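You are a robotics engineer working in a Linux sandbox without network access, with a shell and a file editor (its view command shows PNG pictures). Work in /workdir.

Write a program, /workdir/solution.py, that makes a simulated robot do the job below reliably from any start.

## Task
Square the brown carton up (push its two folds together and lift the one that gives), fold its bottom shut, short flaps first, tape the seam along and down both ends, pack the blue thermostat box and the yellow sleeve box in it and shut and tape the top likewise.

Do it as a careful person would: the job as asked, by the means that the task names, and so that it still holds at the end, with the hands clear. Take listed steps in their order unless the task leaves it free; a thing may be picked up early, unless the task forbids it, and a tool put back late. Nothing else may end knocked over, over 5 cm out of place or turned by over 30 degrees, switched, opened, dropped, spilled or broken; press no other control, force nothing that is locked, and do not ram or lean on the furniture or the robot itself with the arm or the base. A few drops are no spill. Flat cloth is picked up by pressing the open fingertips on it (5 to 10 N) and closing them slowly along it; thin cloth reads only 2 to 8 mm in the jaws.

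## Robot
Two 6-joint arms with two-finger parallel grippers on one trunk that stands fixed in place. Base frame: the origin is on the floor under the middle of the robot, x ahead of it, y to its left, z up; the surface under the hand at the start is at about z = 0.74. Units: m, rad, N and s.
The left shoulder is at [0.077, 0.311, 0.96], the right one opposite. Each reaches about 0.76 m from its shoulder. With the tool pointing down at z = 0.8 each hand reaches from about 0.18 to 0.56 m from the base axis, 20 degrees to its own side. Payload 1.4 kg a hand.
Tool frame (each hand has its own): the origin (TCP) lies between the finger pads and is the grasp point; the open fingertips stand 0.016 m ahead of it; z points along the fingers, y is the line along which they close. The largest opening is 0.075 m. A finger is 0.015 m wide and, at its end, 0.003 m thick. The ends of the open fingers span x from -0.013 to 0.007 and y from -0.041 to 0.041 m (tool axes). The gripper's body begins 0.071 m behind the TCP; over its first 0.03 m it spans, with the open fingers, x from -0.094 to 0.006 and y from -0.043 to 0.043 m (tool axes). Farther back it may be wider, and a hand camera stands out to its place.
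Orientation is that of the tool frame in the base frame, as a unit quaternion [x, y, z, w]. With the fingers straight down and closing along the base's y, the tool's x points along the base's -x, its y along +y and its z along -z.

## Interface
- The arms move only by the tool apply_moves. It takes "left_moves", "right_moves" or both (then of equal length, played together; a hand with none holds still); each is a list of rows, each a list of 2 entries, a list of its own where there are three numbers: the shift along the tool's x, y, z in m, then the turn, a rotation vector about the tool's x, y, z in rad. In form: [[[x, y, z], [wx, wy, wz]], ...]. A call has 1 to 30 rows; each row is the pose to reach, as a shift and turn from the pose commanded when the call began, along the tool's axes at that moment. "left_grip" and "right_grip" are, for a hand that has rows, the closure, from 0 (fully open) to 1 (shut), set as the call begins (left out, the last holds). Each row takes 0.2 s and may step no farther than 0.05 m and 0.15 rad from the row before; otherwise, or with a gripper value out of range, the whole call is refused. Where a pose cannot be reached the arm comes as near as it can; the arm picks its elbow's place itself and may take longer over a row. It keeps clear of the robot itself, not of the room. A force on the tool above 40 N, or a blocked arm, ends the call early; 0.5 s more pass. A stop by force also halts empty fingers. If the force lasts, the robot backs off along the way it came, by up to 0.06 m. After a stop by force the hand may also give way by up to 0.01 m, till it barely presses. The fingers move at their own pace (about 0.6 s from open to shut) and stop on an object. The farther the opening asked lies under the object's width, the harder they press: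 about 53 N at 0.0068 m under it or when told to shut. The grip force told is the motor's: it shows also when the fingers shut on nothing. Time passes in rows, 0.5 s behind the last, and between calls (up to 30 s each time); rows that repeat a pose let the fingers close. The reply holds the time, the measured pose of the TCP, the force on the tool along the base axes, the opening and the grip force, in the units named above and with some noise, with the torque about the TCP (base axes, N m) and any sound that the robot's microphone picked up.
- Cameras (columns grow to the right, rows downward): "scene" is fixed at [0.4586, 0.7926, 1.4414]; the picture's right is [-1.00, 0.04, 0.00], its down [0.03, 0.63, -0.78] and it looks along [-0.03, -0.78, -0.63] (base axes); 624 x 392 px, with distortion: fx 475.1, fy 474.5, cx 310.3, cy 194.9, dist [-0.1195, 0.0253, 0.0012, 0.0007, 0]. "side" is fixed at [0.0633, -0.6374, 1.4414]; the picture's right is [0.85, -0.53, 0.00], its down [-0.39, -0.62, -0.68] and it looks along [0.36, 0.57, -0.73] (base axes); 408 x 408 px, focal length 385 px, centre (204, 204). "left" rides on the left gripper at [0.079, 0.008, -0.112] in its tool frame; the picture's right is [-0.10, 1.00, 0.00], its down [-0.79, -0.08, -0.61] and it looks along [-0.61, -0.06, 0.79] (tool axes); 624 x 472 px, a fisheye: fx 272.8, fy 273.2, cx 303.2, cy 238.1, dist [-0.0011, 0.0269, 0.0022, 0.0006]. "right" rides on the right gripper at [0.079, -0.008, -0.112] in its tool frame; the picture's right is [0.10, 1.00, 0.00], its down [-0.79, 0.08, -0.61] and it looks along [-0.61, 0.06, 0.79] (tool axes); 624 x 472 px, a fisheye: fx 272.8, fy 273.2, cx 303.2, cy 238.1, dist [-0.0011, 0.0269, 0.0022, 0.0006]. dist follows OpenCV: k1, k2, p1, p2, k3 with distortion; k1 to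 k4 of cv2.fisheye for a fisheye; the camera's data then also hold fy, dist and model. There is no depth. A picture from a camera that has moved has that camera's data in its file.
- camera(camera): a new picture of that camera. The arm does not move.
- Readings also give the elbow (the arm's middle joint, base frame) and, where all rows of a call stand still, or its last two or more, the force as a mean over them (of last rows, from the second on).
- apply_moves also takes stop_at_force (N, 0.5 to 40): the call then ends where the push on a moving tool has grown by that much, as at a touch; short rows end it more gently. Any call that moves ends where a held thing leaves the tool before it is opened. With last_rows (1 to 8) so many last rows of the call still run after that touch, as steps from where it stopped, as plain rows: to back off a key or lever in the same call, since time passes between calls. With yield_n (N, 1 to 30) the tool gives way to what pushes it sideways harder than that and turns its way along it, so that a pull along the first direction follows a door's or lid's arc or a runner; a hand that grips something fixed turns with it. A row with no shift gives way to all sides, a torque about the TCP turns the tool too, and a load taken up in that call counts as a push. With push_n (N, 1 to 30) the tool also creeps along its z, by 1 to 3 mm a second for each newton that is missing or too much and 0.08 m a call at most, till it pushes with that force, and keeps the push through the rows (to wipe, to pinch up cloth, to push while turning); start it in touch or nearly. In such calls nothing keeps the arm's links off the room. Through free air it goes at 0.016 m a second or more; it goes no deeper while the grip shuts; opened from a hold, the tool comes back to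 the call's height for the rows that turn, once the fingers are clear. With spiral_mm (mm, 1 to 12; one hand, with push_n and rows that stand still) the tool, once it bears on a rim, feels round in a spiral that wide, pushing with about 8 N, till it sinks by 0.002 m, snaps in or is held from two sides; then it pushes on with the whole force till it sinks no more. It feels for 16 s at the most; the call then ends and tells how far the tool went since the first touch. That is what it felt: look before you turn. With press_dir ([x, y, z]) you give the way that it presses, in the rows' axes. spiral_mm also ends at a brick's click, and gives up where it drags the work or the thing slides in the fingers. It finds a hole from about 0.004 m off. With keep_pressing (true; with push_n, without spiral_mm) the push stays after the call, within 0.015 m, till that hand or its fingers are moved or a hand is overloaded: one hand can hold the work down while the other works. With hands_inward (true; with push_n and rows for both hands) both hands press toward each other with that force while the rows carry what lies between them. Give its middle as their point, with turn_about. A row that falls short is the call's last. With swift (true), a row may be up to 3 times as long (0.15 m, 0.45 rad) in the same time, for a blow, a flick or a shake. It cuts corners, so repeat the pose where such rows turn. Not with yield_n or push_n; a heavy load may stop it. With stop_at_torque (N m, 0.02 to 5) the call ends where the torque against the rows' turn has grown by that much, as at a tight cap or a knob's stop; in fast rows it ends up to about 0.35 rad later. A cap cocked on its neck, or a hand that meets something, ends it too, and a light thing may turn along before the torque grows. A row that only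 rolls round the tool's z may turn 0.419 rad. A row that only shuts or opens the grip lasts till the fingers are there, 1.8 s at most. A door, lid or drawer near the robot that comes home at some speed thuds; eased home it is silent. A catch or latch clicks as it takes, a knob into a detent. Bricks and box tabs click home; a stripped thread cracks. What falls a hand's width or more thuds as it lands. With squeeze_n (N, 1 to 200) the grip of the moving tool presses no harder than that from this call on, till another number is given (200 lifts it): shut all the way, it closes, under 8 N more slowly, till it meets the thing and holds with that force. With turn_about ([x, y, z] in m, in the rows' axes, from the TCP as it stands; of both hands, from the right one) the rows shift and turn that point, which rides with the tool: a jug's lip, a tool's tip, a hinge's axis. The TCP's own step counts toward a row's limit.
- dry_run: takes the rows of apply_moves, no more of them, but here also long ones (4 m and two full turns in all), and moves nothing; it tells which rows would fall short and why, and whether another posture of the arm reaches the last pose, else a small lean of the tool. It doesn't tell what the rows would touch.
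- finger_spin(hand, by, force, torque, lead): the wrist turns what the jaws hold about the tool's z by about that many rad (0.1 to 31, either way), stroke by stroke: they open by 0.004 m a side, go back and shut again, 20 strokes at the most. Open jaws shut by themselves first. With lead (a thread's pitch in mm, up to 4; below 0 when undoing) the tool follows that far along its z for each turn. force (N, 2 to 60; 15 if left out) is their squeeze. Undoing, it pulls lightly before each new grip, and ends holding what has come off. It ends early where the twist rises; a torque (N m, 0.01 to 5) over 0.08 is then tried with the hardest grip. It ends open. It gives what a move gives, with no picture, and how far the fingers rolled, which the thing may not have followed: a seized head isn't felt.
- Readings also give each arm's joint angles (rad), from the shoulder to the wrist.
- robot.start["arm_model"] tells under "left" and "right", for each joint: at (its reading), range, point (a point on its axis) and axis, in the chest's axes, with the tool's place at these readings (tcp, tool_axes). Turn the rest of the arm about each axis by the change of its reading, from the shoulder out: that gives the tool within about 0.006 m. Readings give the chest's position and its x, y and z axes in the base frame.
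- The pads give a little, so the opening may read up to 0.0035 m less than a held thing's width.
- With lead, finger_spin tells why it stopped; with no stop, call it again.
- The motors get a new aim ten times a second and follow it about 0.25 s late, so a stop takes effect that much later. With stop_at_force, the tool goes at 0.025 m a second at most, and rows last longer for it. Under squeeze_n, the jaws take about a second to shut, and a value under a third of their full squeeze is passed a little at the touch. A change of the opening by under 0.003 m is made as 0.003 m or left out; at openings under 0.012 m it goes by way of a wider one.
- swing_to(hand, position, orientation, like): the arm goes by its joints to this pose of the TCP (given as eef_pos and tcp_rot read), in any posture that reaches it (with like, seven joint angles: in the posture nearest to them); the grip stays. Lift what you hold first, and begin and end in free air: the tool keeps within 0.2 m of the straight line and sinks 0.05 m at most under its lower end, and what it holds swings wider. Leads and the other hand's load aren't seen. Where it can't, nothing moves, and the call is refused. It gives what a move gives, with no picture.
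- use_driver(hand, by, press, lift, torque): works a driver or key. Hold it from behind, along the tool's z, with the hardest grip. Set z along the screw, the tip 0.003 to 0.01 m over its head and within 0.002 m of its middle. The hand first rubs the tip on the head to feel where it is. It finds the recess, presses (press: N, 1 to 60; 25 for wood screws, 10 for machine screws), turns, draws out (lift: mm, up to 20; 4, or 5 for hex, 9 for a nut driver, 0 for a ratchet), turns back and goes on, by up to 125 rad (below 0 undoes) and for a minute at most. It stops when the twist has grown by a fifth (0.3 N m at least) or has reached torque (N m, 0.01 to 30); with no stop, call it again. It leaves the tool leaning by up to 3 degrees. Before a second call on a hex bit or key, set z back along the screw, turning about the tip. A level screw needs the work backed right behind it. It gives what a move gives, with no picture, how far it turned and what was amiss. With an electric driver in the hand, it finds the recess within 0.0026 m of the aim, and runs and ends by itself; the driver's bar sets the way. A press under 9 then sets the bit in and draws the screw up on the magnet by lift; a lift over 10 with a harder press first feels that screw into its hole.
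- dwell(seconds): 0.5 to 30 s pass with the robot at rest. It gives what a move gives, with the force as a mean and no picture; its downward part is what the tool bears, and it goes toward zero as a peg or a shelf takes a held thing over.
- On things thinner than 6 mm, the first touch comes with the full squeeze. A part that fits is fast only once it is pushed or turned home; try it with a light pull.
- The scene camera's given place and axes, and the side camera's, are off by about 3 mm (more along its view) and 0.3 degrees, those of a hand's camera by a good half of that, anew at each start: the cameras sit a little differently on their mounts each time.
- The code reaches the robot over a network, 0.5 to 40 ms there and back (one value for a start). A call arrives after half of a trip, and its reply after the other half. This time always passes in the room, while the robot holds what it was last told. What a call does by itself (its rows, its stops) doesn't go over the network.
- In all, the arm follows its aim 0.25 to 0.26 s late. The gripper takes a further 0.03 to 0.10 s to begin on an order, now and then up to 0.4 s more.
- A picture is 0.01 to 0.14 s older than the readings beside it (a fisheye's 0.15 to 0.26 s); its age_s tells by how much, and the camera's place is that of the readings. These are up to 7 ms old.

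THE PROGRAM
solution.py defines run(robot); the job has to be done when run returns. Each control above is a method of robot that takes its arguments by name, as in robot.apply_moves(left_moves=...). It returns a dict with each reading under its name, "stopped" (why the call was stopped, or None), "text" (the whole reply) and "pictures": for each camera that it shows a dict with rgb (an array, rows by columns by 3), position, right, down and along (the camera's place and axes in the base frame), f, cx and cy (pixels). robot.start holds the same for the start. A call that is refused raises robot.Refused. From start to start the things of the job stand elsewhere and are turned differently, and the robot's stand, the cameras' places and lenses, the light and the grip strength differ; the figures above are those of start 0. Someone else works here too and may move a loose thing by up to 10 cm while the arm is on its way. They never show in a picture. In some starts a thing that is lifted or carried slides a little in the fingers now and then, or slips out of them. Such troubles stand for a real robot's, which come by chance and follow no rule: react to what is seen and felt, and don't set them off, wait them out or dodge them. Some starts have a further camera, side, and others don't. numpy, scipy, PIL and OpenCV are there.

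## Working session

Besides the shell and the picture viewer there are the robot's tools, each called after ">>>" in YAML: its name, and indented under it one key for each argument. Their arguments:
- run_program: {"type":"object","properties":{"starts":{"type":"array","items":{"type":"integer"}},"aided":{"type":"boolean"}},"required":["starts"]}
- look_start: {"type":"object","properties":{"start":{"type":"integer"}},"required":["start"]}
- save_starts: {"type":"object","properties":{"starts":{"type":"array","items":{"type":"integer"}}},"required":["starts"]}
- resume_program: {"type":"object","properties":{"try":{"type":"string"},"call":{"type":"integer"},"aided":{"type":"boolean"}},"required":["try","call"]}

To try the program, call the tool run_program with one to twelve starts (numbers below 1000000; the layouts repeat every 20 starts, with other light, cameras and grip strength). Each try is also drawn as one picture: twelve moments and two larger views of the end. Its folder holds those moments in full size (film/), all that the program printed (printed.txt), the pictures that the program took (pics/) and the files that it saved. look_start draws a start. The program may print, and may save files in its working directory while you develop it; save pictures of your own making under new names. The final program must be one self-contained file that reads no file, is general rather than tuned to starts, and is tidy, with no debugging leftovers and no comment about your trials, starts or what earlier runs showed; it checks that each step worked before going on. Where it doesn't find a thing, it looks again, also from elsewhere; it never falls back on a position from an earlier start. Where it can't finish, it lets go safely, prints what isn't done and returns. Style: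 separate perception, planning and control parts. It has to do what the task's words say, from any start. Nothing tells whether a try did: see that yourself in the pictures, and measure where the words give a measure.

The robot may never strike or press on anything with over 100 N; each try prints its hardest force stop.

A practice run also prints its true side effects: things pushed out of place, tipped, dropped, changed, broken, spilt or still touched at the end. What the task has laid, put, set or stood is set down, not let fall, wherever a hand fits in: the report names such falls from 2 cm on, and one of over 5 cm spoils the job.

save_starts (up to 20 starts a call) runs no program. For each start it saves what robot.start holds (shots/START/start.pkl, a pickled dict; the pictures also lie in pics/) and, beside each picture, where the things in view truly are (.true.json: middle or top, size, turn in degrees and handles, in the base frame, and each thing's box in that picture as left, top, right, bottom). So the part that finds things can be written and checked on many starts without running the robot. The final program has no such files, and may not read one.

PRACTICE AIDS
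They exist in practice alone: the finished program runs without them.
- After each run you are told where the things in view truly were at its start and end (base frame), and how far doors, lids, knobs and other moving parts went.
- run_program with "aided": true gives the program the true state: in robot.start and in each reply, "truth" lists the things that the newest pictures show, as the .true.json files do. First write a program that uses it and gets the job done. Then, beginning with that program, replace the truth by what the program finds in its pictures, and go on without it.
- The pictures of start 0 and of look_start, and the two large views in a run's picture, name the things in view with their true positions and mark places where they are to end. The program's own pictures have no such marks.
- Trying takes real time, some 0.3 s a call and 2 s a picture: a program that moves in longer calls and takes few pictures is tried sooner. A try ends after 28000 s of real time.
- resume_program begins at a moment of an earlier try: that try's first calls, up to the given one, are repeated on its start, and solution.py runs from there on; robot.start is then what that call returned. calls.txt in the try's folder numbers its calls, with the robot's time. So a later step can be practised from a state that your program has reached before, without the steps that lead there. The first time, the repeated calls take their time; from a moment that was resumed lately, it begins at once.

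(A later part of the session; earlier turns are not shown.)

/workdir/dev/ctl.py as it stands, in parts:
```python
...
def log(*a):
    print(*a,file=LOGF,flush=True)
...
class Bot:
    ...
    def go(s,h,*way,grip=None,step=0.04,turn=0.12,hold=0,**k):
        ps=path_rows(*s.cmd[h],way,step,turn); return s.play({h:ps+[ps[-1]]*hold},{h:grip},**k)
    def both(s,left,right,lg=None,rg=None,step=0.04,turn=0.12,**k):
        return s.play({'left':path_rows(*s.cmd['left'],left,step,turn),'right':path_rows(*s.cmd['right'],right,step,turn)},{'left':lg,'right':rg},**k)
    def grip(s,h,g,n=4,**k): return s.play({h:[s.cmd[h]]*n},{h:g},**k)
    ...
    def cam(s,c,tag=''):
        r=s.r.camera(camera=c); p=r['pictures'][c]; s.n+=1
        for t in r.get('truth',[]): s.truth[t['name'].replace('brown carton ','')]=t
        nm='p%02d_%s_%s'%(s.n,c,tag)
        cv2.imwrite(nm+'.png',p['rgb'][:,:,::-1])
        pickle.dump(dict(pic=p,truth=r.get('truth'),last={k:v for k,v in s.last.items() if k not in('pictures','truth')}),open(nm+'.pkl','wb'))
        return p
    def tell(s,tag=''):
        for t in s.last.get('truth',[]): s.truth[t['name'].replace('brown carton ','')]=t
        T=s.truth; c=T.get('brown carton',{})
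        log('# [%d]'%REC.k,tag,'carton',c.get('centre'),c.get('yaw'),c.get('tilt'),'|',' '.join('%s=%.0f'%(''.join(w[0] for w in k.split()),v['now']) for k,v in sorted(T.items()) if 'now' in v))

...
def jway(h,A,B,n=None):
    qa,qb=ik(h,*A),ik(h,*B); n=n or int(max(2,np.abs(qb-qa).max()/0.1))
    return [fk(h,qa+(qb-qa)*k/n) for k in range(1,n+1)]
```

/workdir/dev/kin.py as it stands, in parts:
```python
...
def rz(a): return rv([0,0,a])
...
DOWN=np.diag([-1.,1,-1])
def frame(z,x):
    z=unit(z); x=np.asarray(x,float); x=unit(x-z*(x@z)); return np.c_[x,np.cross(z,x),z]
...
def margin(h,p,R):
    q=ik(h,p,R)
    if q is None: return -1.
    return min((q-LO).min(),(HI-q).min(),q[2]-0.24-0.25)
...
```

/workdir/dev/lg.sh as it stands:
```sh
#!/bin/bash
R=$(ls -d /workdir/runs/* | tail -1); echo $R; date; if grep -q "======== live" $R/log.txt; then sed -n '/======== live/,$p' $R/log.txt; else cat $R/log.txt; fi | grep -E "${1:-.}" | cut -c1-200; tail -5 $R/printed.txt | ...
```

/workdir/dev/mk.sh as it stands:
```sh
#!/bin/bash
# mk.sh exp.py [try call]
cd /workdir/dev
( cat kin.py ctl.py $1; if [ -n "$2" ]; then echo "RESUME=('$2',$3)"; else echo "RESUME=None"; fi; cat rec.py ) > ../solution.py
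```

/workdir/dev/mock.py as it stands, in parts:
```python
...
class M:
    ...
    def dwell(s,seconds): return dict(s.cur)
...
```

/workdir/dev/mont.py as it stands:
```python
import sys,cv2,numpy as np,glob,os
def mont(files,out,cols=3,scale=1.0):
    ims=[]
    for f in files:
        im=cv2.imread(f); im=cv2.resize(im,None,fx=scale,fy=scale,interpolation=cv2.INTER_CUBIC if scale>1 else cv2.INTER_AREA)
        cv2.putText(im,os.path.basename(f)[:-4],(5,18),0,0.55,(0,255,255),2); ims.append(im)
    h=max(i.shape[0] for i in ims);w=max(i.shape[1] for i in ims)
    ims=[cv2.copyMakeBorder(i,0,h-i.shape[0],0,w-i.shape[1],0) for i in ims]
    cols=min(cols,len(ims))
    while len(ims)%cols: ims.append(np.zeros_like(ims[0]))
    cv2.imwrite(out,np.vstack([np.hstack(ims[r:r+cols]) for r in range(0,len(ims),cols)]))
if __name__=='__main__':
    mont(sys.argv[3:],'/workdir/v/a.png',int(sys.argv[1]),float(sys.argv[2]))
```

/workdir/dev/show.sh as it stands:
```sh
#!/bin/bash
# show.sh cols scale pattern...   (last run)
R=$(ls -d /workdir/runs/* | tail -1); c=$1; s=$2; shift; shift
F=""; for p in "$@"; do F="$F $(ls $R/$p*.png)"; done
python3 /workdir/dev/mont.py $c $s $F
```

```bash
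cd /workdir/dev; cat >> ctl.py <<'EOF'
def dirv(az,el): return np.array([np.cos(az*D)*np.cos(el*D),np.sin(az*D)*np.cos(el*D),-np.sin(el*D)])
def tip(P,R): return (np.asarray(P,float)-R@[0.0,0,0.016],R)
def best(h,cands):
    c=max(cands,key=lambda c:min(margin(h,*x) for x in c)); log('best',min(margin(h,*x) for x in c)); return c
def up(P,dz): return (P[0]+[0,0,dz],P[1])
EOF
cat > exp5.py <<'EOF'
def run(robot):
    b=Bot(robot); b.cam('scene'); T=b.truth; c=T['brown carton']
    J=lambda h,P,**k: b.go(h,*jway(h,b.cmd[h],P),**k)
    R=rz(-89*D)@DOWN; P=(np.array([0.406,0.105,0.765]),R)
    J('left',up(P,0.1)); b.go('left',P,step=0.02); b.grip('left',1,7,squeeze_n=12); b.go('left',up(P,0.06),step=0.02)
    P=(np.array([0.33,0.24,0.765]),rz(0)@DOWN); b.go('left',up(P,0.06),P,step=0.02); b.grip('left',0,squeeze_n=200); b.go('left',up(P,0.1))
    C=np.array(c['centre']); C[2]=0.74; Q=rz((c['yaw']+90)*D)
    W=lambda x,y,z: C+Q@[x,y,z]
    RL=Q@frame(dirv(-80,35),[-1,0,0]); RR=Q@frame([0,0.45,-1],[0,1,0])
    b.both(jway('left',b.cmd['left'],tip(W(0,0.125,0.15),RL)),jway('right',b.cmd['right'],tip(W(0,-0.28,0.15),RR)),1,1)
    b.both([tip(W(0,0.125,0.03),RL)],[tip(W(0,-0.28,0.03),RR)])
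    b.go('left',tip(W(0,0.125,-0.02),RL),stop_at_force=8); b.cam('left')
    b.go('right',tip(W(0,-0.28,-0.02),RR),stop_at_force=8)
    zl=(b.cmd['left'][0]+RL@[0,0,0.016])[2]-0.74; zr=(b.cmd['right'][0]+RR@[0,0,0.016])[2]-0.74; log(zl,zr)
    b.both([tip(W(0,0.105,zl+0.001),RL)],[tip(W(0,-0.26,zr+0.001),RR)],step=0.005); b.cam('right'); b.tell()
    arc=lambda a: tip(W(0,-0.110-0.148*np.cos(a*D),zr+0.144*np.sin(a*D)),RR)
    a0=0
    for a in (20,50,90,110,125):
        b.go('right',*[arc(x) for x in np.arange(a0+5,a+1,5)],step=0.02); a0=a; b.cam('scene'); b.tell(a)
    b.cam('left');b.cam('right')
    b.go('right',*[arc(x) for x in np.arange(120,69,-5)],step=0.02); b.cam('scene'); b.tell('rel')
EOF
./mk.sh exp5.py; python3 mock.py 19
```

```text
-0.020000000000000018 -0.020000000000000018
```

>>> run_program:
  starts: [19]
  aided: true

```text
start 19: the program ran to its end; ended at 40 s after 29 calls; force stops 0; side effects: carton right is still touched; picture: runs/009_start19/film.png
truly, at the start (base frame, m): brown carton middle [0.4, -0.152, 0.742], turned -87.0 degrees; blue thermostat box middle [0.406, 0.105, 0.76], turned -89.0 degrees; brown carton inside top [0.356, -0.154, 0.818], turned -87.0 degrees; yellow sleeve box middle [0.52, 0.207, 0.76], turned -124.0 degrees; brown carton left bottom flap middle [0.314, -0.127, 0.748], turned to 0.0 degrees (shut 90.0, open 0.0); brown carton front bottom flap middle [0.312, -0.157, 0.742], turned to 0.0 degrees (shut 90.0, open 0.0); brown carton left wall middle [0.399, -0.122, 0.748], turned to 2.0 degrees (shut 90.0, open 0.0); brown carton back bottom flap middle [0.32, -0.306, 0.751], turned to 0.0 degrees (shut 90.0, open 0.0); brown carton left top flap middle [0.484, -0.118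, 0.748], turned to 0.0 degrees (shut 90.0, open 0.0); brown carton back wall middle [0.408, -0.302, 0.751], turned to 178.0 degrees (shut 90.0, open 0.0); brown carton front top flap middle [0.489, -0.147, 0.742], turned to 0.0 degrees (shut 90.0, open 0.0); brown carton right bottom flap middle [0.325, -0.336, 0.744], turned to -0.0 degrees (shut 90.0, open 0.0); brown carton right wall middle [0.41, -0.332, 0.744], turned to 2.0 degrees (shut 90.0, open 0.0); brown carton back top flap middle [0.497, -0.297, 0.751], turned to 0.0 degrees (shut 90.0, open 0.0)
truly, at the end (base frame, m): brown carton middle [0.401, -0.161, 0.742], turned -87.0 degrees; blue thermostat box middle [0.28, 0.238, 0.76], turned 1.0 degrees; brown carton inside top [0.357, -0.164, 0.818], turned -87.0 degrees; yellow sleeve box middle [0.52, 0.207, 0.76], turned -124.0 degrees; brown carton right wall middle [0.408, -0.283, 0.817], turned to 78.1 degrees (shut 90.0, open 0.0); brown carton left wall middle [0.396, -0.07, 0.817], turned to 78.1 degrees (shut 90.0, open 0.0); brown carton left bottom flap middle [0.311, -0.075, 0.817], turned to 0.0 degrees (shut 90.0, open 0.0); brown carton right top flap middle [0.493, -0.279, 0.817], turned to -0.0 degrees (shut 90.0, open 0.0); brown carton right bottom flap middle [0.324, -0.288, 0.817], turned to -0.0 degrees (shut 90.0, open 0.0); brown carton left top flap middle [0.481, -0.066, 0.817], turned to 1.3 degrees (shut 90.0, open 0.0); brown carton back wall middle [0.403, -0.192, 0.892], turned to 101.9 degrees (shut 90.0, open 0.0); brown carton back top flap middle [0.492, -0.187, 0.892], turned to 0.0 degrees (shut 90.0, open 0.0); brown carton back bottom flap middle [0.314, -0.197, 0.892], turned to 0.0 degrees (shut 90.0, open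 0.0); brown carton front bottom flap middle [0.313, -0.166, 0.742], turned to 0.2 degrees (shut 90.0, open 0.0); brown carton front top flap middle [0.49, -0.156, 0.742], turned to 0.0 degrees (shut 90.0, open 0.0); red tape gun middle [0.515, -0.572, 0.769], turned 17.0 degrees
truly, parts that move: brown carton left bottom flap turns from 90 (shut) to 0 (open) degrees: 0 at the start, 0 to 0 on the way, 0 at the end; brown carton front bottom flap turns from 90 (shut) to 0 (open) degrees: 0 at the start, 0 to 0.2 on the way, 0.2 at the end; brown carton left wall turns from 90 (shut) to 0 (open) degrees: 2 at the start, 2 to 135 on the way, 78.1 at the end; brown carton back bottom flap turns from 90 (shut) to 0 (open) degrees: 0 at the start, 0 to 0 on the way, 0 at the end; brown carton left top flap turns from 90 (shut) to 0 (open) degrees: 0 at the start, 0 to 2.2 on the way, 1.3 at the end; brown carton back wall turns from 90 (shut) to 0 (open) degrees: 178 at the start, 45 to 178 on the way, 101.9 at the end; brown carton front top flap turns from 90 (shut) to 0 (open) degrees: 0 at the start, 0 to 0 on the way, 0 at the end; brown carton right bottom flap turns from 90 (shut) to 0 (open) degrees: -0 at the start, -0 to -0 on the way, -0 at the end
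```

```bash
cd /workdir/dev; ./lg.sh | tail -24; ./show.sh 3 0.8 p02 p05 p08 p09 p10 p11
```

```text
 l [9] t=22.2 p [ 0.3904 -0.0128  0.8997] err [-0.1  1.6  0.5] [ 0.5  0.  -0.1] F [-1.5, 1.6, 1.5] w 0.0
 r [9] t=22.2 p [ 0.4127 -0.4375  0.9071] err [-2.3  0.7  2.5] [-0.3 -0.2  0.4] F [2.7, -2.1, 1.1] w 0.0
 l [10] t=23.4 p [ 0.3922 -0.0127  0.7802] err [1.7 1.7 1. ] [0.4 0.1 0.1] F [-4.3, 1.1, 3.5] w 0.0
 r [10] t=23.4 p [ 0.4128 -0.4381  0.7887] err [-2.2  0.1  4.1] [-0.3 -0.2  0.5] F [1.3, -2.3, -0.2] w 0.0
 l [11] t=25.9 p [ 0.3916 -0.0144  0.7451] err [ 1.1  0.  15.9] [-1.4 -0.  -0.7] F [3.0, 0.6, -2.7] w 0.0
   TEXT ["stopped in row 2 (left hand): the force on the tool changed by as much as was asked; the commanded pose now lies on the row's line, as far along as 
 r [13] t=28.4 p [ 0.4119 -0.4368  0.7555] err [-3.1  1.4 20.9] [ 0.3 -0.2  0.4] F [2.1, -2.4, -0.2] w 0.0
   TEXT ["stopped in row 2 (right hand): the force on the tool changed by as much as was asked; the commanded pose now lies on the row's line, as far along as
-0.004077222981616724 0.0009092559171982595
 l [14] t=29.7 p [ 0.3943 -0.03    0.7461] err [2.7 4.4 0. ] [0.4 0.4 0.1] F [-3.8, 9.9, 7.2] w 0.0
 r [14] t=29.7 p [ 0.4172 -0.4255  0.7554] err [ 3.2 -7.3 -1.1] [-1.4 -1.  -0.1] F [3.9, -9.8, 3.7] w 0.0
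# [15]  carton [0.401, -0.147, 0.742] -87.0 0 | bbf=0 btf=0 bw=178 fbf=0 ftf=0 lbf=0 ltf=0 lw=2 rbf=-0 rw=2
 r [16] t=31.1 p [ 0.4209 -0.4221  0.7959] err [  7.5 -14.8  -8.9] [-4.1 -1.6  0.3] F [1.6, -7.8, -1.9] w 0.0
# [17] 20 carton [0.403, -0.148, 0.752] -86.0 6 | bbf=0 btf=0 bw=178 fbf=0 ftf=0 lbf=0 ltf=0 lw=2 rbf=-0 rw=2
 r [18] t=32.8 p [ 0.4183 -0.383   0.8548] err [  7.2 -19.6 -11. ] [-6.  -1.8  0.5] F [2.8, -12.0, 4.4] w 0.0
# [19] 50 carton [0.403, -0.148, 0.742] -86.0 0 | bbf=0 btf=0 bw=139 fbf=0 ftf=0 lbf=0 ltf=0 lw=41 rbf=-0 rw=41
 r [20] t=35.0 p [ 0.4097 -0.2594  0.9065] err [3.6 9.  7. ] [ 3.  -0.9 -0.5] F [5.1, -2.8, 7.2] w 0.0
# [21] 90 carton [0.403, -0.148, 0.743] -86.0 1 | bbf=0 btf=0 bw=84 fbf=0 ftf=0 lbf=0 ltf=0 lw=96 rbf=-0 rtf=-0 rw=96
 r [22] t=36.3 p [ 0.4059 -0.2091  0.8958] err [2.4 8.8 5. ] [ 3.3 -0.4 -0. ] F [5.1, -1.6, 3.6] w 0.0
# [23] 110 carton [0.403, -0.15, 0.743] -86.0 1 | bbf=0 btf=0 bw=64 fbf=0 ftf=0 lbf=0 ltf=0 lw=116 rbf=-0 rtf=-0 rw=116
 r [24] t=37.5 p [ 0.4    -0.1859  0.8711] err [-1.7 -2.3 -2.4] [-0.4  0.2  0.1] F [-1.5, -5.7, 5.2] w 0.0
# [25] 125 carton [0.401, -0.163, 0.749] -87.0 4 | bbf=0 btf=0 bw=45 fbf=0 ftf=0 lbf=0 ltf=2 lw=135 rbf=-0 rtf=-0 rw=135
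 r [28] t=40.3 p [ 0.4111 -0.319   0.8872] err [ 2.4 -0.  -3.6] [-0.5 -0.2 -0.1] F [-4.7, 2.5, 0.3] w 0.0
# [29] rel carton [0.401, -0.161, 0.742] -87.0 0 | bbf=0 btf=0 bw=102 fbf=0 ftf=0 lbf=0 ltf=1 lw=78 rbf=-0 rtf=-0 rw=78
```

View /workdir/v/a.png

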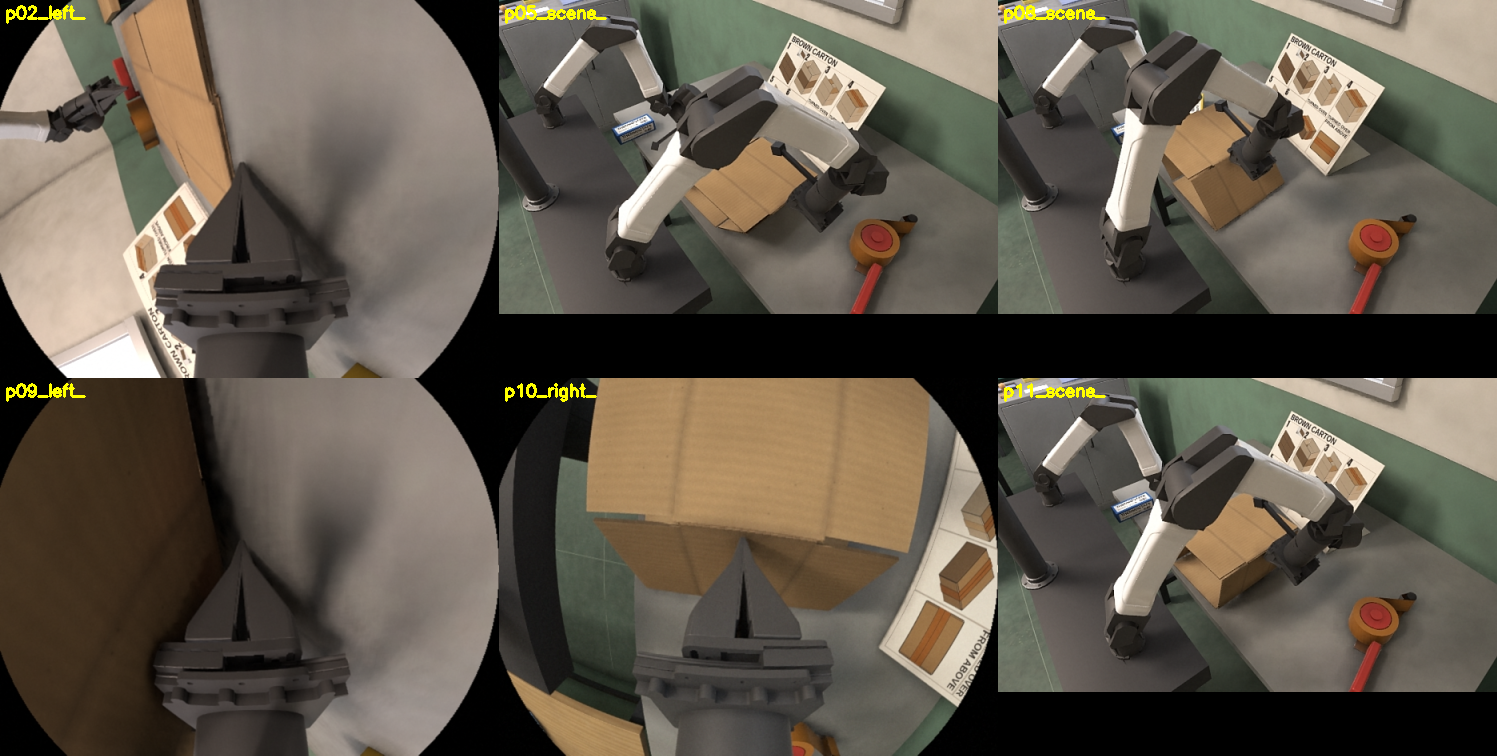

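```bash
cd /workdir/dev; cp exp5.py exp5b.py; cat >> exp5b.py <<'EOF'
    b.go('right',*[arc(x) for x in np.arange(65,39,-5)],step=0.02); b.cam('scene'); b.tell('rel40')
    b.go('right',*[arc(x) for x in np.arange(35,14,-5)],step=0.02); b.cam('scene'); b.tell('rel15')
    robot.dwell(seconds=10); b.cam('scene'); b.tell('rel15')
EOF
./mk.sh exp5b.py 009_start19 29; grep -n "l \[[2-9]\]" ../runs/009_start19/log.txt | cut -c1-150
```

```text
1: l [2] t=5.0 p [0.4063 0.107  0.8645] err [ 0.3  2.  -0.5] [-0.   0.2  0.5] F [-5.1, 3.7, 0.0] w 0.0749
2: l [3] t=6.5 p [0.4055 0.1038 0.7666] err [-0.5 -1.2  1.6] [-0.   0.2 -0. ] F [0.5, -0.3, 1.3] w 0.0749
3: l [4] t=9.8 p [0.4046 0.1041 0.7649] err [-1.4 -0.9 -0.1] [-0.   0.3  0.1] F [3.2, -3.1, -0.5] w 0.0544
4: l [5] t=10.9 p [0.4053 0.1049 0.8212] err [-0.7 -0.1 -3.8] [-0.2  0.4  0.1] F [4.9, -3.3, -4.2] w 0.0534
5: l [6] t=14.7 p [0.335 0.241 0.766] err [5. 1. 1.] [ 0.3 -0.9 -0.1] F [0.8, 0.2, 3.9] w 0.0531
6: l [7] t=16.2 p [0.3332 0.2408 0.7654] err [3.2 0.8 0.4] [ 0.3 -0.8 -0.2] F [0.1, -0.3, 1.2] w 0.0749
7: l [8] t=17.3 p [0.3291 0.2395 0.8639] err [-0.9 -0.5 -1.1] [ 0.5 -0.2 -0.3] F [0.1, 0.6, -3.0] w 0.0749
8: l [9] t=22.2 p [ 0.3904 -0.0128  0.8997] err [-0.1  1.6  0.5] [ 0.5  0.  -0.1] F [-1.5, 1.6, 1.5] w 0.0
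```

>>> resume_program:
  try: "009_start19"
  call: 29
  aided: true

```text
start 19: the program ran to its end; ended at 54 s after 6 calls; force stops 0; side effects: none; picture: runs/010_start19/film.png
truly, at the start (base frame, m): brown carton middle [0.4, -0.152, 0.742], turned -87.0 degrees; blue thermostat box middle [0.406, 0.105, 0.76], turned -89.0 degrees; brown carton inside top [0.356, -0.154, 0.818], turned -87.0 degrees; yellow sleeve box middle [0.52, 0.207, 0.76], turned -124.0 degrees; brown carton left bottom flap middle [0.314, -0.127, 0.748], turned to 0.0 degrees (shut 90.0, open 0.0); brown carton front bottom flap middle [0.312, -0.157, 0.742], turned to 0.0 degrees (shut 90.0, open 0.0); brown carton left wall middle [0.399, -0.122, 0.748], turned to 2.0 degrees (shut 90.0, open 0.0); brown carton back bottom flap middle [0.32, -0.306, 0.751], turned to 0.0 degrees (shut 90.0, open 0.0); brown carton left top flap middle [0.484, -0.118, 0.748], turned to 0.0 degrees (shut 90.0, open 0.0); brown carton back wall middle [0.408, -0.302, 0.751], turned to 178.0 degrees (shut 90.0, open 0.0); brown carton front top flap middle [0.489, -0.147, 0.742], turned to 0.0 degrees (shut 90.0, open 0.0); brown carton right bottom flap middle [0.325, -0.336, 0.744], turned to -0.0 degrees (shut 90.0, open 0.0); brown carton right wall middle [0.41, -0.332, 0.744], turned to 2.0 degrees (shut 90.0, open 0.0); brown carton back top flap middle [0.497, -0.297, 0.751], turned to 0.0 degrees (shut 90.0, open 0.0)
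truly, at the end (base frame, m): brown carton middle [0.401, -0.161, 0.742], turned -87.0 degrees; blue thermostat box middle [0.28, 0.238, 0.76], turned 1.0 degrees; brown carton inside top [0.357, -0.164, 0.818], turned -87.0 degrees; yellow sleeve box middle [0.52, 0.207, 0.76], turned -124.0 degrees; brown carton left wall middle [0.396, -0.075, 0.816], turned to 74.2 degrees (shut 90.0, open 0.0); brown carton right wall middle [0.409, -0.288, 0.815], turned to 74.2 degrees (shut 90.0, open 0.0); brown carton left bottom flap middle [0.312, -0.08, 0.816], turned to 0.0 degrees (shut 90.0, open 0.0); brown carton left top flap middle [0.481, -0.071, 0.816], turned to 1.3 degrees (shut 90.0, open 0.0); brown carton right top flap middle [0.493, -0.283, 0.815], turned to -0.0 degrees (shut 90.0, open 0.0); brown carton right bottom flap middle [0.324, -0.293, 0.815], turned to -0.0 degrees (shut 90.0, open 0.0); brown carton front bottom flap middle [0.313, -0.166, 0.742], turned to 0.2 degrees (shut 90.0, open 0.0); brown carton front top flap middle [0.49, -0.156, 0.742], turned to 0.0 degrees (shut 90.0, open 0.0); red tape gun middle [0.515, -0.572, 0.769], turned 17.0 degrees; brown carton back wall middle [0.404, -0.202, 0.89], turned to 105.8 degrees (shut 90.0, open 0.0); brown carton back top flap middle [0.492, -0.197, 0.89], turned to 0.0 degrees (shut 90.0, open 0.0); brown carton back bottom flap middle [0.315, -0.207, 0.89], turned to 0.0 degrees (shut 90.0, open 0.0)
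truly, parts that move: brown carton left bottom flap turns from 90 (shut) to 0 (open) degrees: 0 at the start, 0 to 0 on the way, 0 at the end; brown carton front bottom flap turns from 90 (shut) to 0 (open) degrees: 0 at the start, 0 to 0.2 on the way, 0.2 at the end; brown carton left wall turns from 90 (shut) to 0 (open) degrees: 2 at the start, 2 to 135 on the way, 74.2 at the end; brown carton back bottom flap turns from 90 (shut) to 0 (open) degrees: 0 at the start, 0 to 0 on the way, 0 at the end; brown carton left top flap turns from 90 (shut) to 0 (open) degrees: 0 at the start, 0 to 2.2 on the way, 1.3 at the end; brown carton back wall turns from 90 (shut) to 0 (open) degrees: 178 at the start, 45 to 178 on the way, 105.8 at the end; brown carton front top flap turns from 90 (shut) to 0 (open) degrees: 0 at the start, 0 to 0 on the way, 0 at the end; brown carton right bottom flap turns from 90 (shut) to 0 (open) degrees: -0 at the start, -0 to -0 on the way, -0 at the end
```

```bash
cd /workdir/dev; ./lg.sh
```

```text
/workdir/runs/010_start19
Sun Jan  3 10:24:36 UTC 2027
======== live from call 29
# [29] rel carton [0.401, -0.161, 0.742] -87.0 0 | bbf=0 btf=0 bw=102 fbf=0 ftf=0 lbf=0 ltf=1 lw=78 rbf=-0 rtf=-0 rw=78
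 r [30] t=42.2 p [ 0.4121 -0.3791  0.8468] err [ 0.1  2.5 -1.3] [-0.1  0.1 -0.2] F [-5.9, 3.9, 0.6] w 0.0
# [31] rel40 carton [0.401, -0.161, 0.742] -87.0 0 | bbf=0 btf=0 bw=106 fbf=0 ftf=0 lbf=0 ltf=1 lw=74 rbf=-0 rtf=-0 rw=74
 r [32] t=43.7 p [ 0.4151 -0.4117  0.7919] err [ 1.5 -0.5 -0.9] [-0.2  0.1 -0.2] F [-4.6, 4.4, 1.9] w 0.0
# [33] rel15 carton [0.401, -0.161, 0.742] -87.0 0 | bbf=0 btf=0 bw=106 fbf=0 ftf=0 lbf=0 ltf=1 lw=74 rbf=-0 rtf=-0 rw=74
# [35] rel15 carton [0.401, -0.161, 0.742] -87.0 0 | bbf=0 btf=0 bw=106 fbf=0 ftf=0 lbf=0 ltf=1 lw=74 rbf=-0 rtf=-0 rw=74
```

```bash
cd /workdir; ls dev runs; cat dev/kin.py dev/ctl.py
```

```text
dev:
cam.py
ctl.py
exp1.py
exp2.py
exp3.py
exp4.py
exp5.py
exp5b.py
kin.py
lg.sh
mk.sh
mock.py
mont.py
rec.py
show.sh
t.py

runs:
002_start6
003_start10
004_start19
005_start19
006_start19
007_start19
008_start19
009_start19
010_start19
import numpy as np
from scipy.spatial.transform import Rotation as Rot
np.set_printoptions(precision=4,suppress=True,linewidth=160)
D=np.pi/180
def rv(v): return Rot.from_rotvec(v).as_matrix()
def rx(a): return rv([a,0,0])
def ry(a): return rv([0,a,0])
def rz(a): return rv([0,0,a])
def logR(R): return Rot.from_matrix(R).as_rotvec()
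def unit(v):
    v=np.asarray(v,float); return v/np.linalg.norm(v)
DOWN=np.diag([-1.,1,-1])
def frame(z,x):
    z=unit(z); x=np.asarray(x,float); x=unit(x-z*(x@z)); return np.c_[x,np.cross(z,x),z]
LO=np.array([-2.58309,-1.53589,0.03491,-1.53589,0.03491,-2.05949]); HI=np.array([3.01942,2.05949,3.05433,1.53589,3.10669,2.05949])
SG={'left':-1.,'right':1.}
def base(h): return np.array([0.06,-0.3*SG[h],0.96])
def chain(h,q):
    """q: six joints. Returns points (shoulder, elbow, wrist pitch, wrist centre, tcp), R, axes"""
    s=SG[h]; R=rz(s*q[0]); p1=base(h)+R@[0.02,0,0]; ax=[np.array([0,0,s]),R[:,1],R[:,1],R[:,1]]
    R=R@ry(q[1]); p2=p1+R@[0,0,0.264]
    R=R@ry(q[2]-np.pi/2); p3=p2+R@[0.245,0,0.06]
    R=R@ry(q[3]-np.pi/2); p4=p3+R@[0,0,-0.074]; ax.append(-s*R[:,0])
    R=R@rx(-s*(q[4]-np.pi/2)); ax.append(-s*R[:,2]); R=R@rz(-s*q[5])
    p5=p4+R@[-0.044,0,-0.1663]
    return np.array([p1,p2,p3,p4,p5]),R@DOWN,np.array(ax)
def fk(h,q):
    P,R,_=chain(h,q); return P[-1],R
def ik(h,p,R):
    """elbow up; returns q or None (no limit check)"""
    s=SG[h]; W=np.asarray(p)-R@[0.044,0,0.1663]-base(h)
    a=np.arctan2(W[1],W[0]); M=rz(-a)@R@DOWN
    # M = ry(phi) rx(b) rz(c)
    phi,b,c=Rot.from_matrix(M).as_euler('YXZ')
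    w=np.array([np.hypot(W[0],W[1])-0.02+0.074*np.sin(phi),W[2]+0.074*np.cos(phi)])
    L1,L2=0.264,np.hypot(0.245,0.06); d=np.linalg.norm(w)
    cs=(d*d-L1*L1-L2*L2)/(2*L1*L2)
    if abs(cs)>1: return None
    e=np.arccos(cs); q2=np.arctan2(w[0],w[1])-np.arctan2(L2*np.sin(e),L1+L2*np.cos(e))
    q3=e+np.arctan2(0.06,0.245)
    return np.array([s*a,q2,q3,phi-q2-q3+np.pi,np.pi/2-s*b,-s*c])
def margin(h,p,R):
    q=ik(h,p,R)
    if q is None: return -1.
    return min((q-LO).min(),(HI-q).min(),q[2]-0.24-0.25)
def q6(r,h):
    a=r[h+'_joint angles']; return np.array(a[:2]+a[3:]) if isinstance(a,list) else np.r_[a[:2],a[3:]]
def pose(r,h): return np.array(r[h+'_eef_pos'],float),Rot.from_quat(r[h+'_tcp_rot']).as_matrix()
import json,pickle,sys,os,cv2
LOGF=open('log.txt','w'); MOCK=False
def log(*a):
    print(*a,file=LOGF,flush=True)
def path_rows(p0,R0,way,step=0.04,turn=0.12):
    out=[]; pa,Ra=p0,R0
    for pb,Rb in way:
        pb=np.asarray(pb,float); w=logR(Ra.T@Rb)
        n=int(max(1,np.ceil(np.linalg.norm(pb-pa)/step),np.ceil(np.linalg.norm(w)/turn)))
        for k in range(1,n+1): out.append((pa+(pb-pa)*k/n,Ra@rv(w*k/n)))
        pa,Ra=pb,Rb
    return out
class Bot:
    def __init__(s,robot):
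        s.r=robot; s.last=robot.start; s.n=0
        if 'left_eef_pos' not in s.last: s.last=robot.dwell(seconds=0.5)
        s.cmd={h:pose(s.last,h) for h in SG}; s.truth={}
    def play(s,poses,grips={},**k):
        n=max(len(v) for v in poses.values())
        for h in poses:
            poses[h]=list(poses[h])+[poses[h][-1]]*(n-len(poses[h]))
            m=min(margin(h,*x) for x in poses[h])
            if m<0.0:
                bad=[x for x in poses[h] if margin(h,*x)<0][0]; log('LOW MARGIN',h,m,bad[0],ik(h,*bad))
                if not MOCK: raise SystemExit('margin')
        for i in range(0,n,30):
            a={}
            for h,ps in poses.items():
                p0,R0=s.cmd[h]
                a[h+'_moves']=[[(R0.T@(p-p0)).tolist(),logR(R0.T@R).tolist()] for p,R in ps[i:i+30]]
                if h in grips and grips[h] is not None: a[h+'_grip']=grips[h]
            r=s.r.apply_moves(**a,**k); s.last=r
            for h,ps in poses.items():
                s.cmd[h]=ps[i:i+30][-1]; pm,Rm=pose(r,h)
                log(' %s [%d] t=%.1f'%(h[0],REC.k,r['clock']),'p',pm,'err',np.round((pm-s.cmd[h][0])*1000,1),np.round(logR(Rm@s.cmd[h][1].T)/D,1),'F',r[h+'_wrist_force'],'w',r[h+'_gripper_width'])
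                if 'out of reach' in r['text'] and not r['stopped']: r['stopped']='reach'
                if r['stopped'] or 'push_n' in k or 'yield_n' in k: s.cmd[h]=(pm,Rm)
            extra=[l for l in r['text'].split('\n') if not l.startswith(('clock','left_','right_','chest','left joints','right joints'))]
            if extra: log('   TEXT',str(extra)[:150])
            if r['stopped']: break
        return r
    def go(s,h,*way,grip=None,step=0.04,turn=0.12,hold=0,**k):
        ps=path_rows(*s.cmd[h],way,step,turn); return s.play({h:ps+[ps[-1]]*hold},{h:grip},**k)
    def both(s,left,right,lg=None,rg=None,step=0.04,turn=0.12,**k):
        return s.play({'left':path_rows(*s.cmd['left'],left,step,turn),'right':path_rows(*s.cmd['right'],right,step,turn)},{'left':lg,'right':rg},**k)
    def grip(s,h,g,n=4,**k): return s.play({h:[s.cmd[h]]*n},{h:g},**k)
    def swing(s,h,p,R):
        q=ik(h,p,R)
        r=s.r.swing_to(hand=h,position=list(map(float,p)),orientation=Rot.from_matrix(R).as_quat().tolist(),like=[q[0],q[1],0.,*q[2:]]); s.last=r
        s.cmd[h]=(np.array(p,float),R); pm,Rm=pose(r,h)
        log(' swing',h,'err',np.round((pm-p)*1000,1),np.round(logR(Rm@R.T)/D,1),r['stopped'])
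        if r['stopped']: s.cmd[h]=(pm,Rm)
        return r
    def cam(s,c,tag=''):
        r=s.r.camera(camera=c); p=r['pictures'][c]; s.n+=1
        for t in r.get('truth',[]): s.truth[t['name'].replace('brown carton ','')]=t
        nm='p%02d_%s_%s'%(s.n,c,tag)
        cv2.imwrite(nm+'.png',p['rgb'][:,:,::-1])
        pickle.dump(dict(pic=p,truth=r.get('truth'),last={k:v for k,v in s.last.items() if k not in('pictures','truth')}),open(nm+'.pkl','wb'))
        return p
    def tell(s,tag=''):
        for t in s.last.get('truth',[]): s.truth[t['name'].replace('brown carton ','')]=t
        T=s.truth; c=T.get('brown carton',{})
        log('# [%d]'%REC.k,tag,'carton',c.get('centre'),c.get('yaw'),c.get('tilt'),'|',' '.join('%s=%.0f'%(''.join(w[0] for w in k.split()),v['now']) for k,v in sorted(T.items()) if 'now' in v))

def cam_dir(u,v):
    th=np.hypot(u,v); d=np.array([u,v,0])*np.sinc(th/np.pi)+[0,0,np.cos(th)]
    return np.c_[[0,1,0],[-.79,0,-.61],[-.61,0,.79]]@d
def view_pose(h,c,target,zmin=0.76):
    """tool pose with the camera at c that has the target in the upper part of the picture"""
    c=np.array(c,float); al=unit(np.array(target)-c); best=(-9,)
    for u in (-.5,-.25,0,.25,.5):
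      for v in (-.55,-.4,-.25):
        for a in np.arange(0,360,10)*D:
            R=frame(al,np.cross(al,[.1,.2,1]))@rz(a)@frame(cam_dir(u,v),[1,0,0]).T
            p=c-R@[0.079,0,-0.112]
            if min(p[2]+0.016*R[2,2]-0.045*abs(R[2,1]),(p+R@[-.094,0,-.071])[2]-0.06*abs(R[2,1]))<zmin: continue
            m=min(margin(h,p,R),0.2)-0.05*abs(u)
            if m>best[0]: best=(m,p,R)
    log('view',best[0]); return best[1:]
def jway(h,A,B,n=None):
    qa,qb=ik(h,*A),ik(h,*B); n=n or int(max(2,np.abs(qb-qa).max()/0.1))
    return [fk(h,qa+(qb-qa)*k/n) for k in range(1,n+1)]
def dirv(az,el): return np.array([np.cos(az*D)*np.cos(el*D),np.sin(az*D)*np.cos(el*D),-np.sin(el*D)])
def tip(P,R): return (np.asarray(P,float)-R@[0.0,0,0.016],R)
def best(h,cands):
    c=max(cands,key=lambda c:min(margin(h,*x) for x in c)); log('best',min(margin(h,*x) for x in c)); return c
def up(P,dz): return (P[0]+[0,0,dz],P[1])
```

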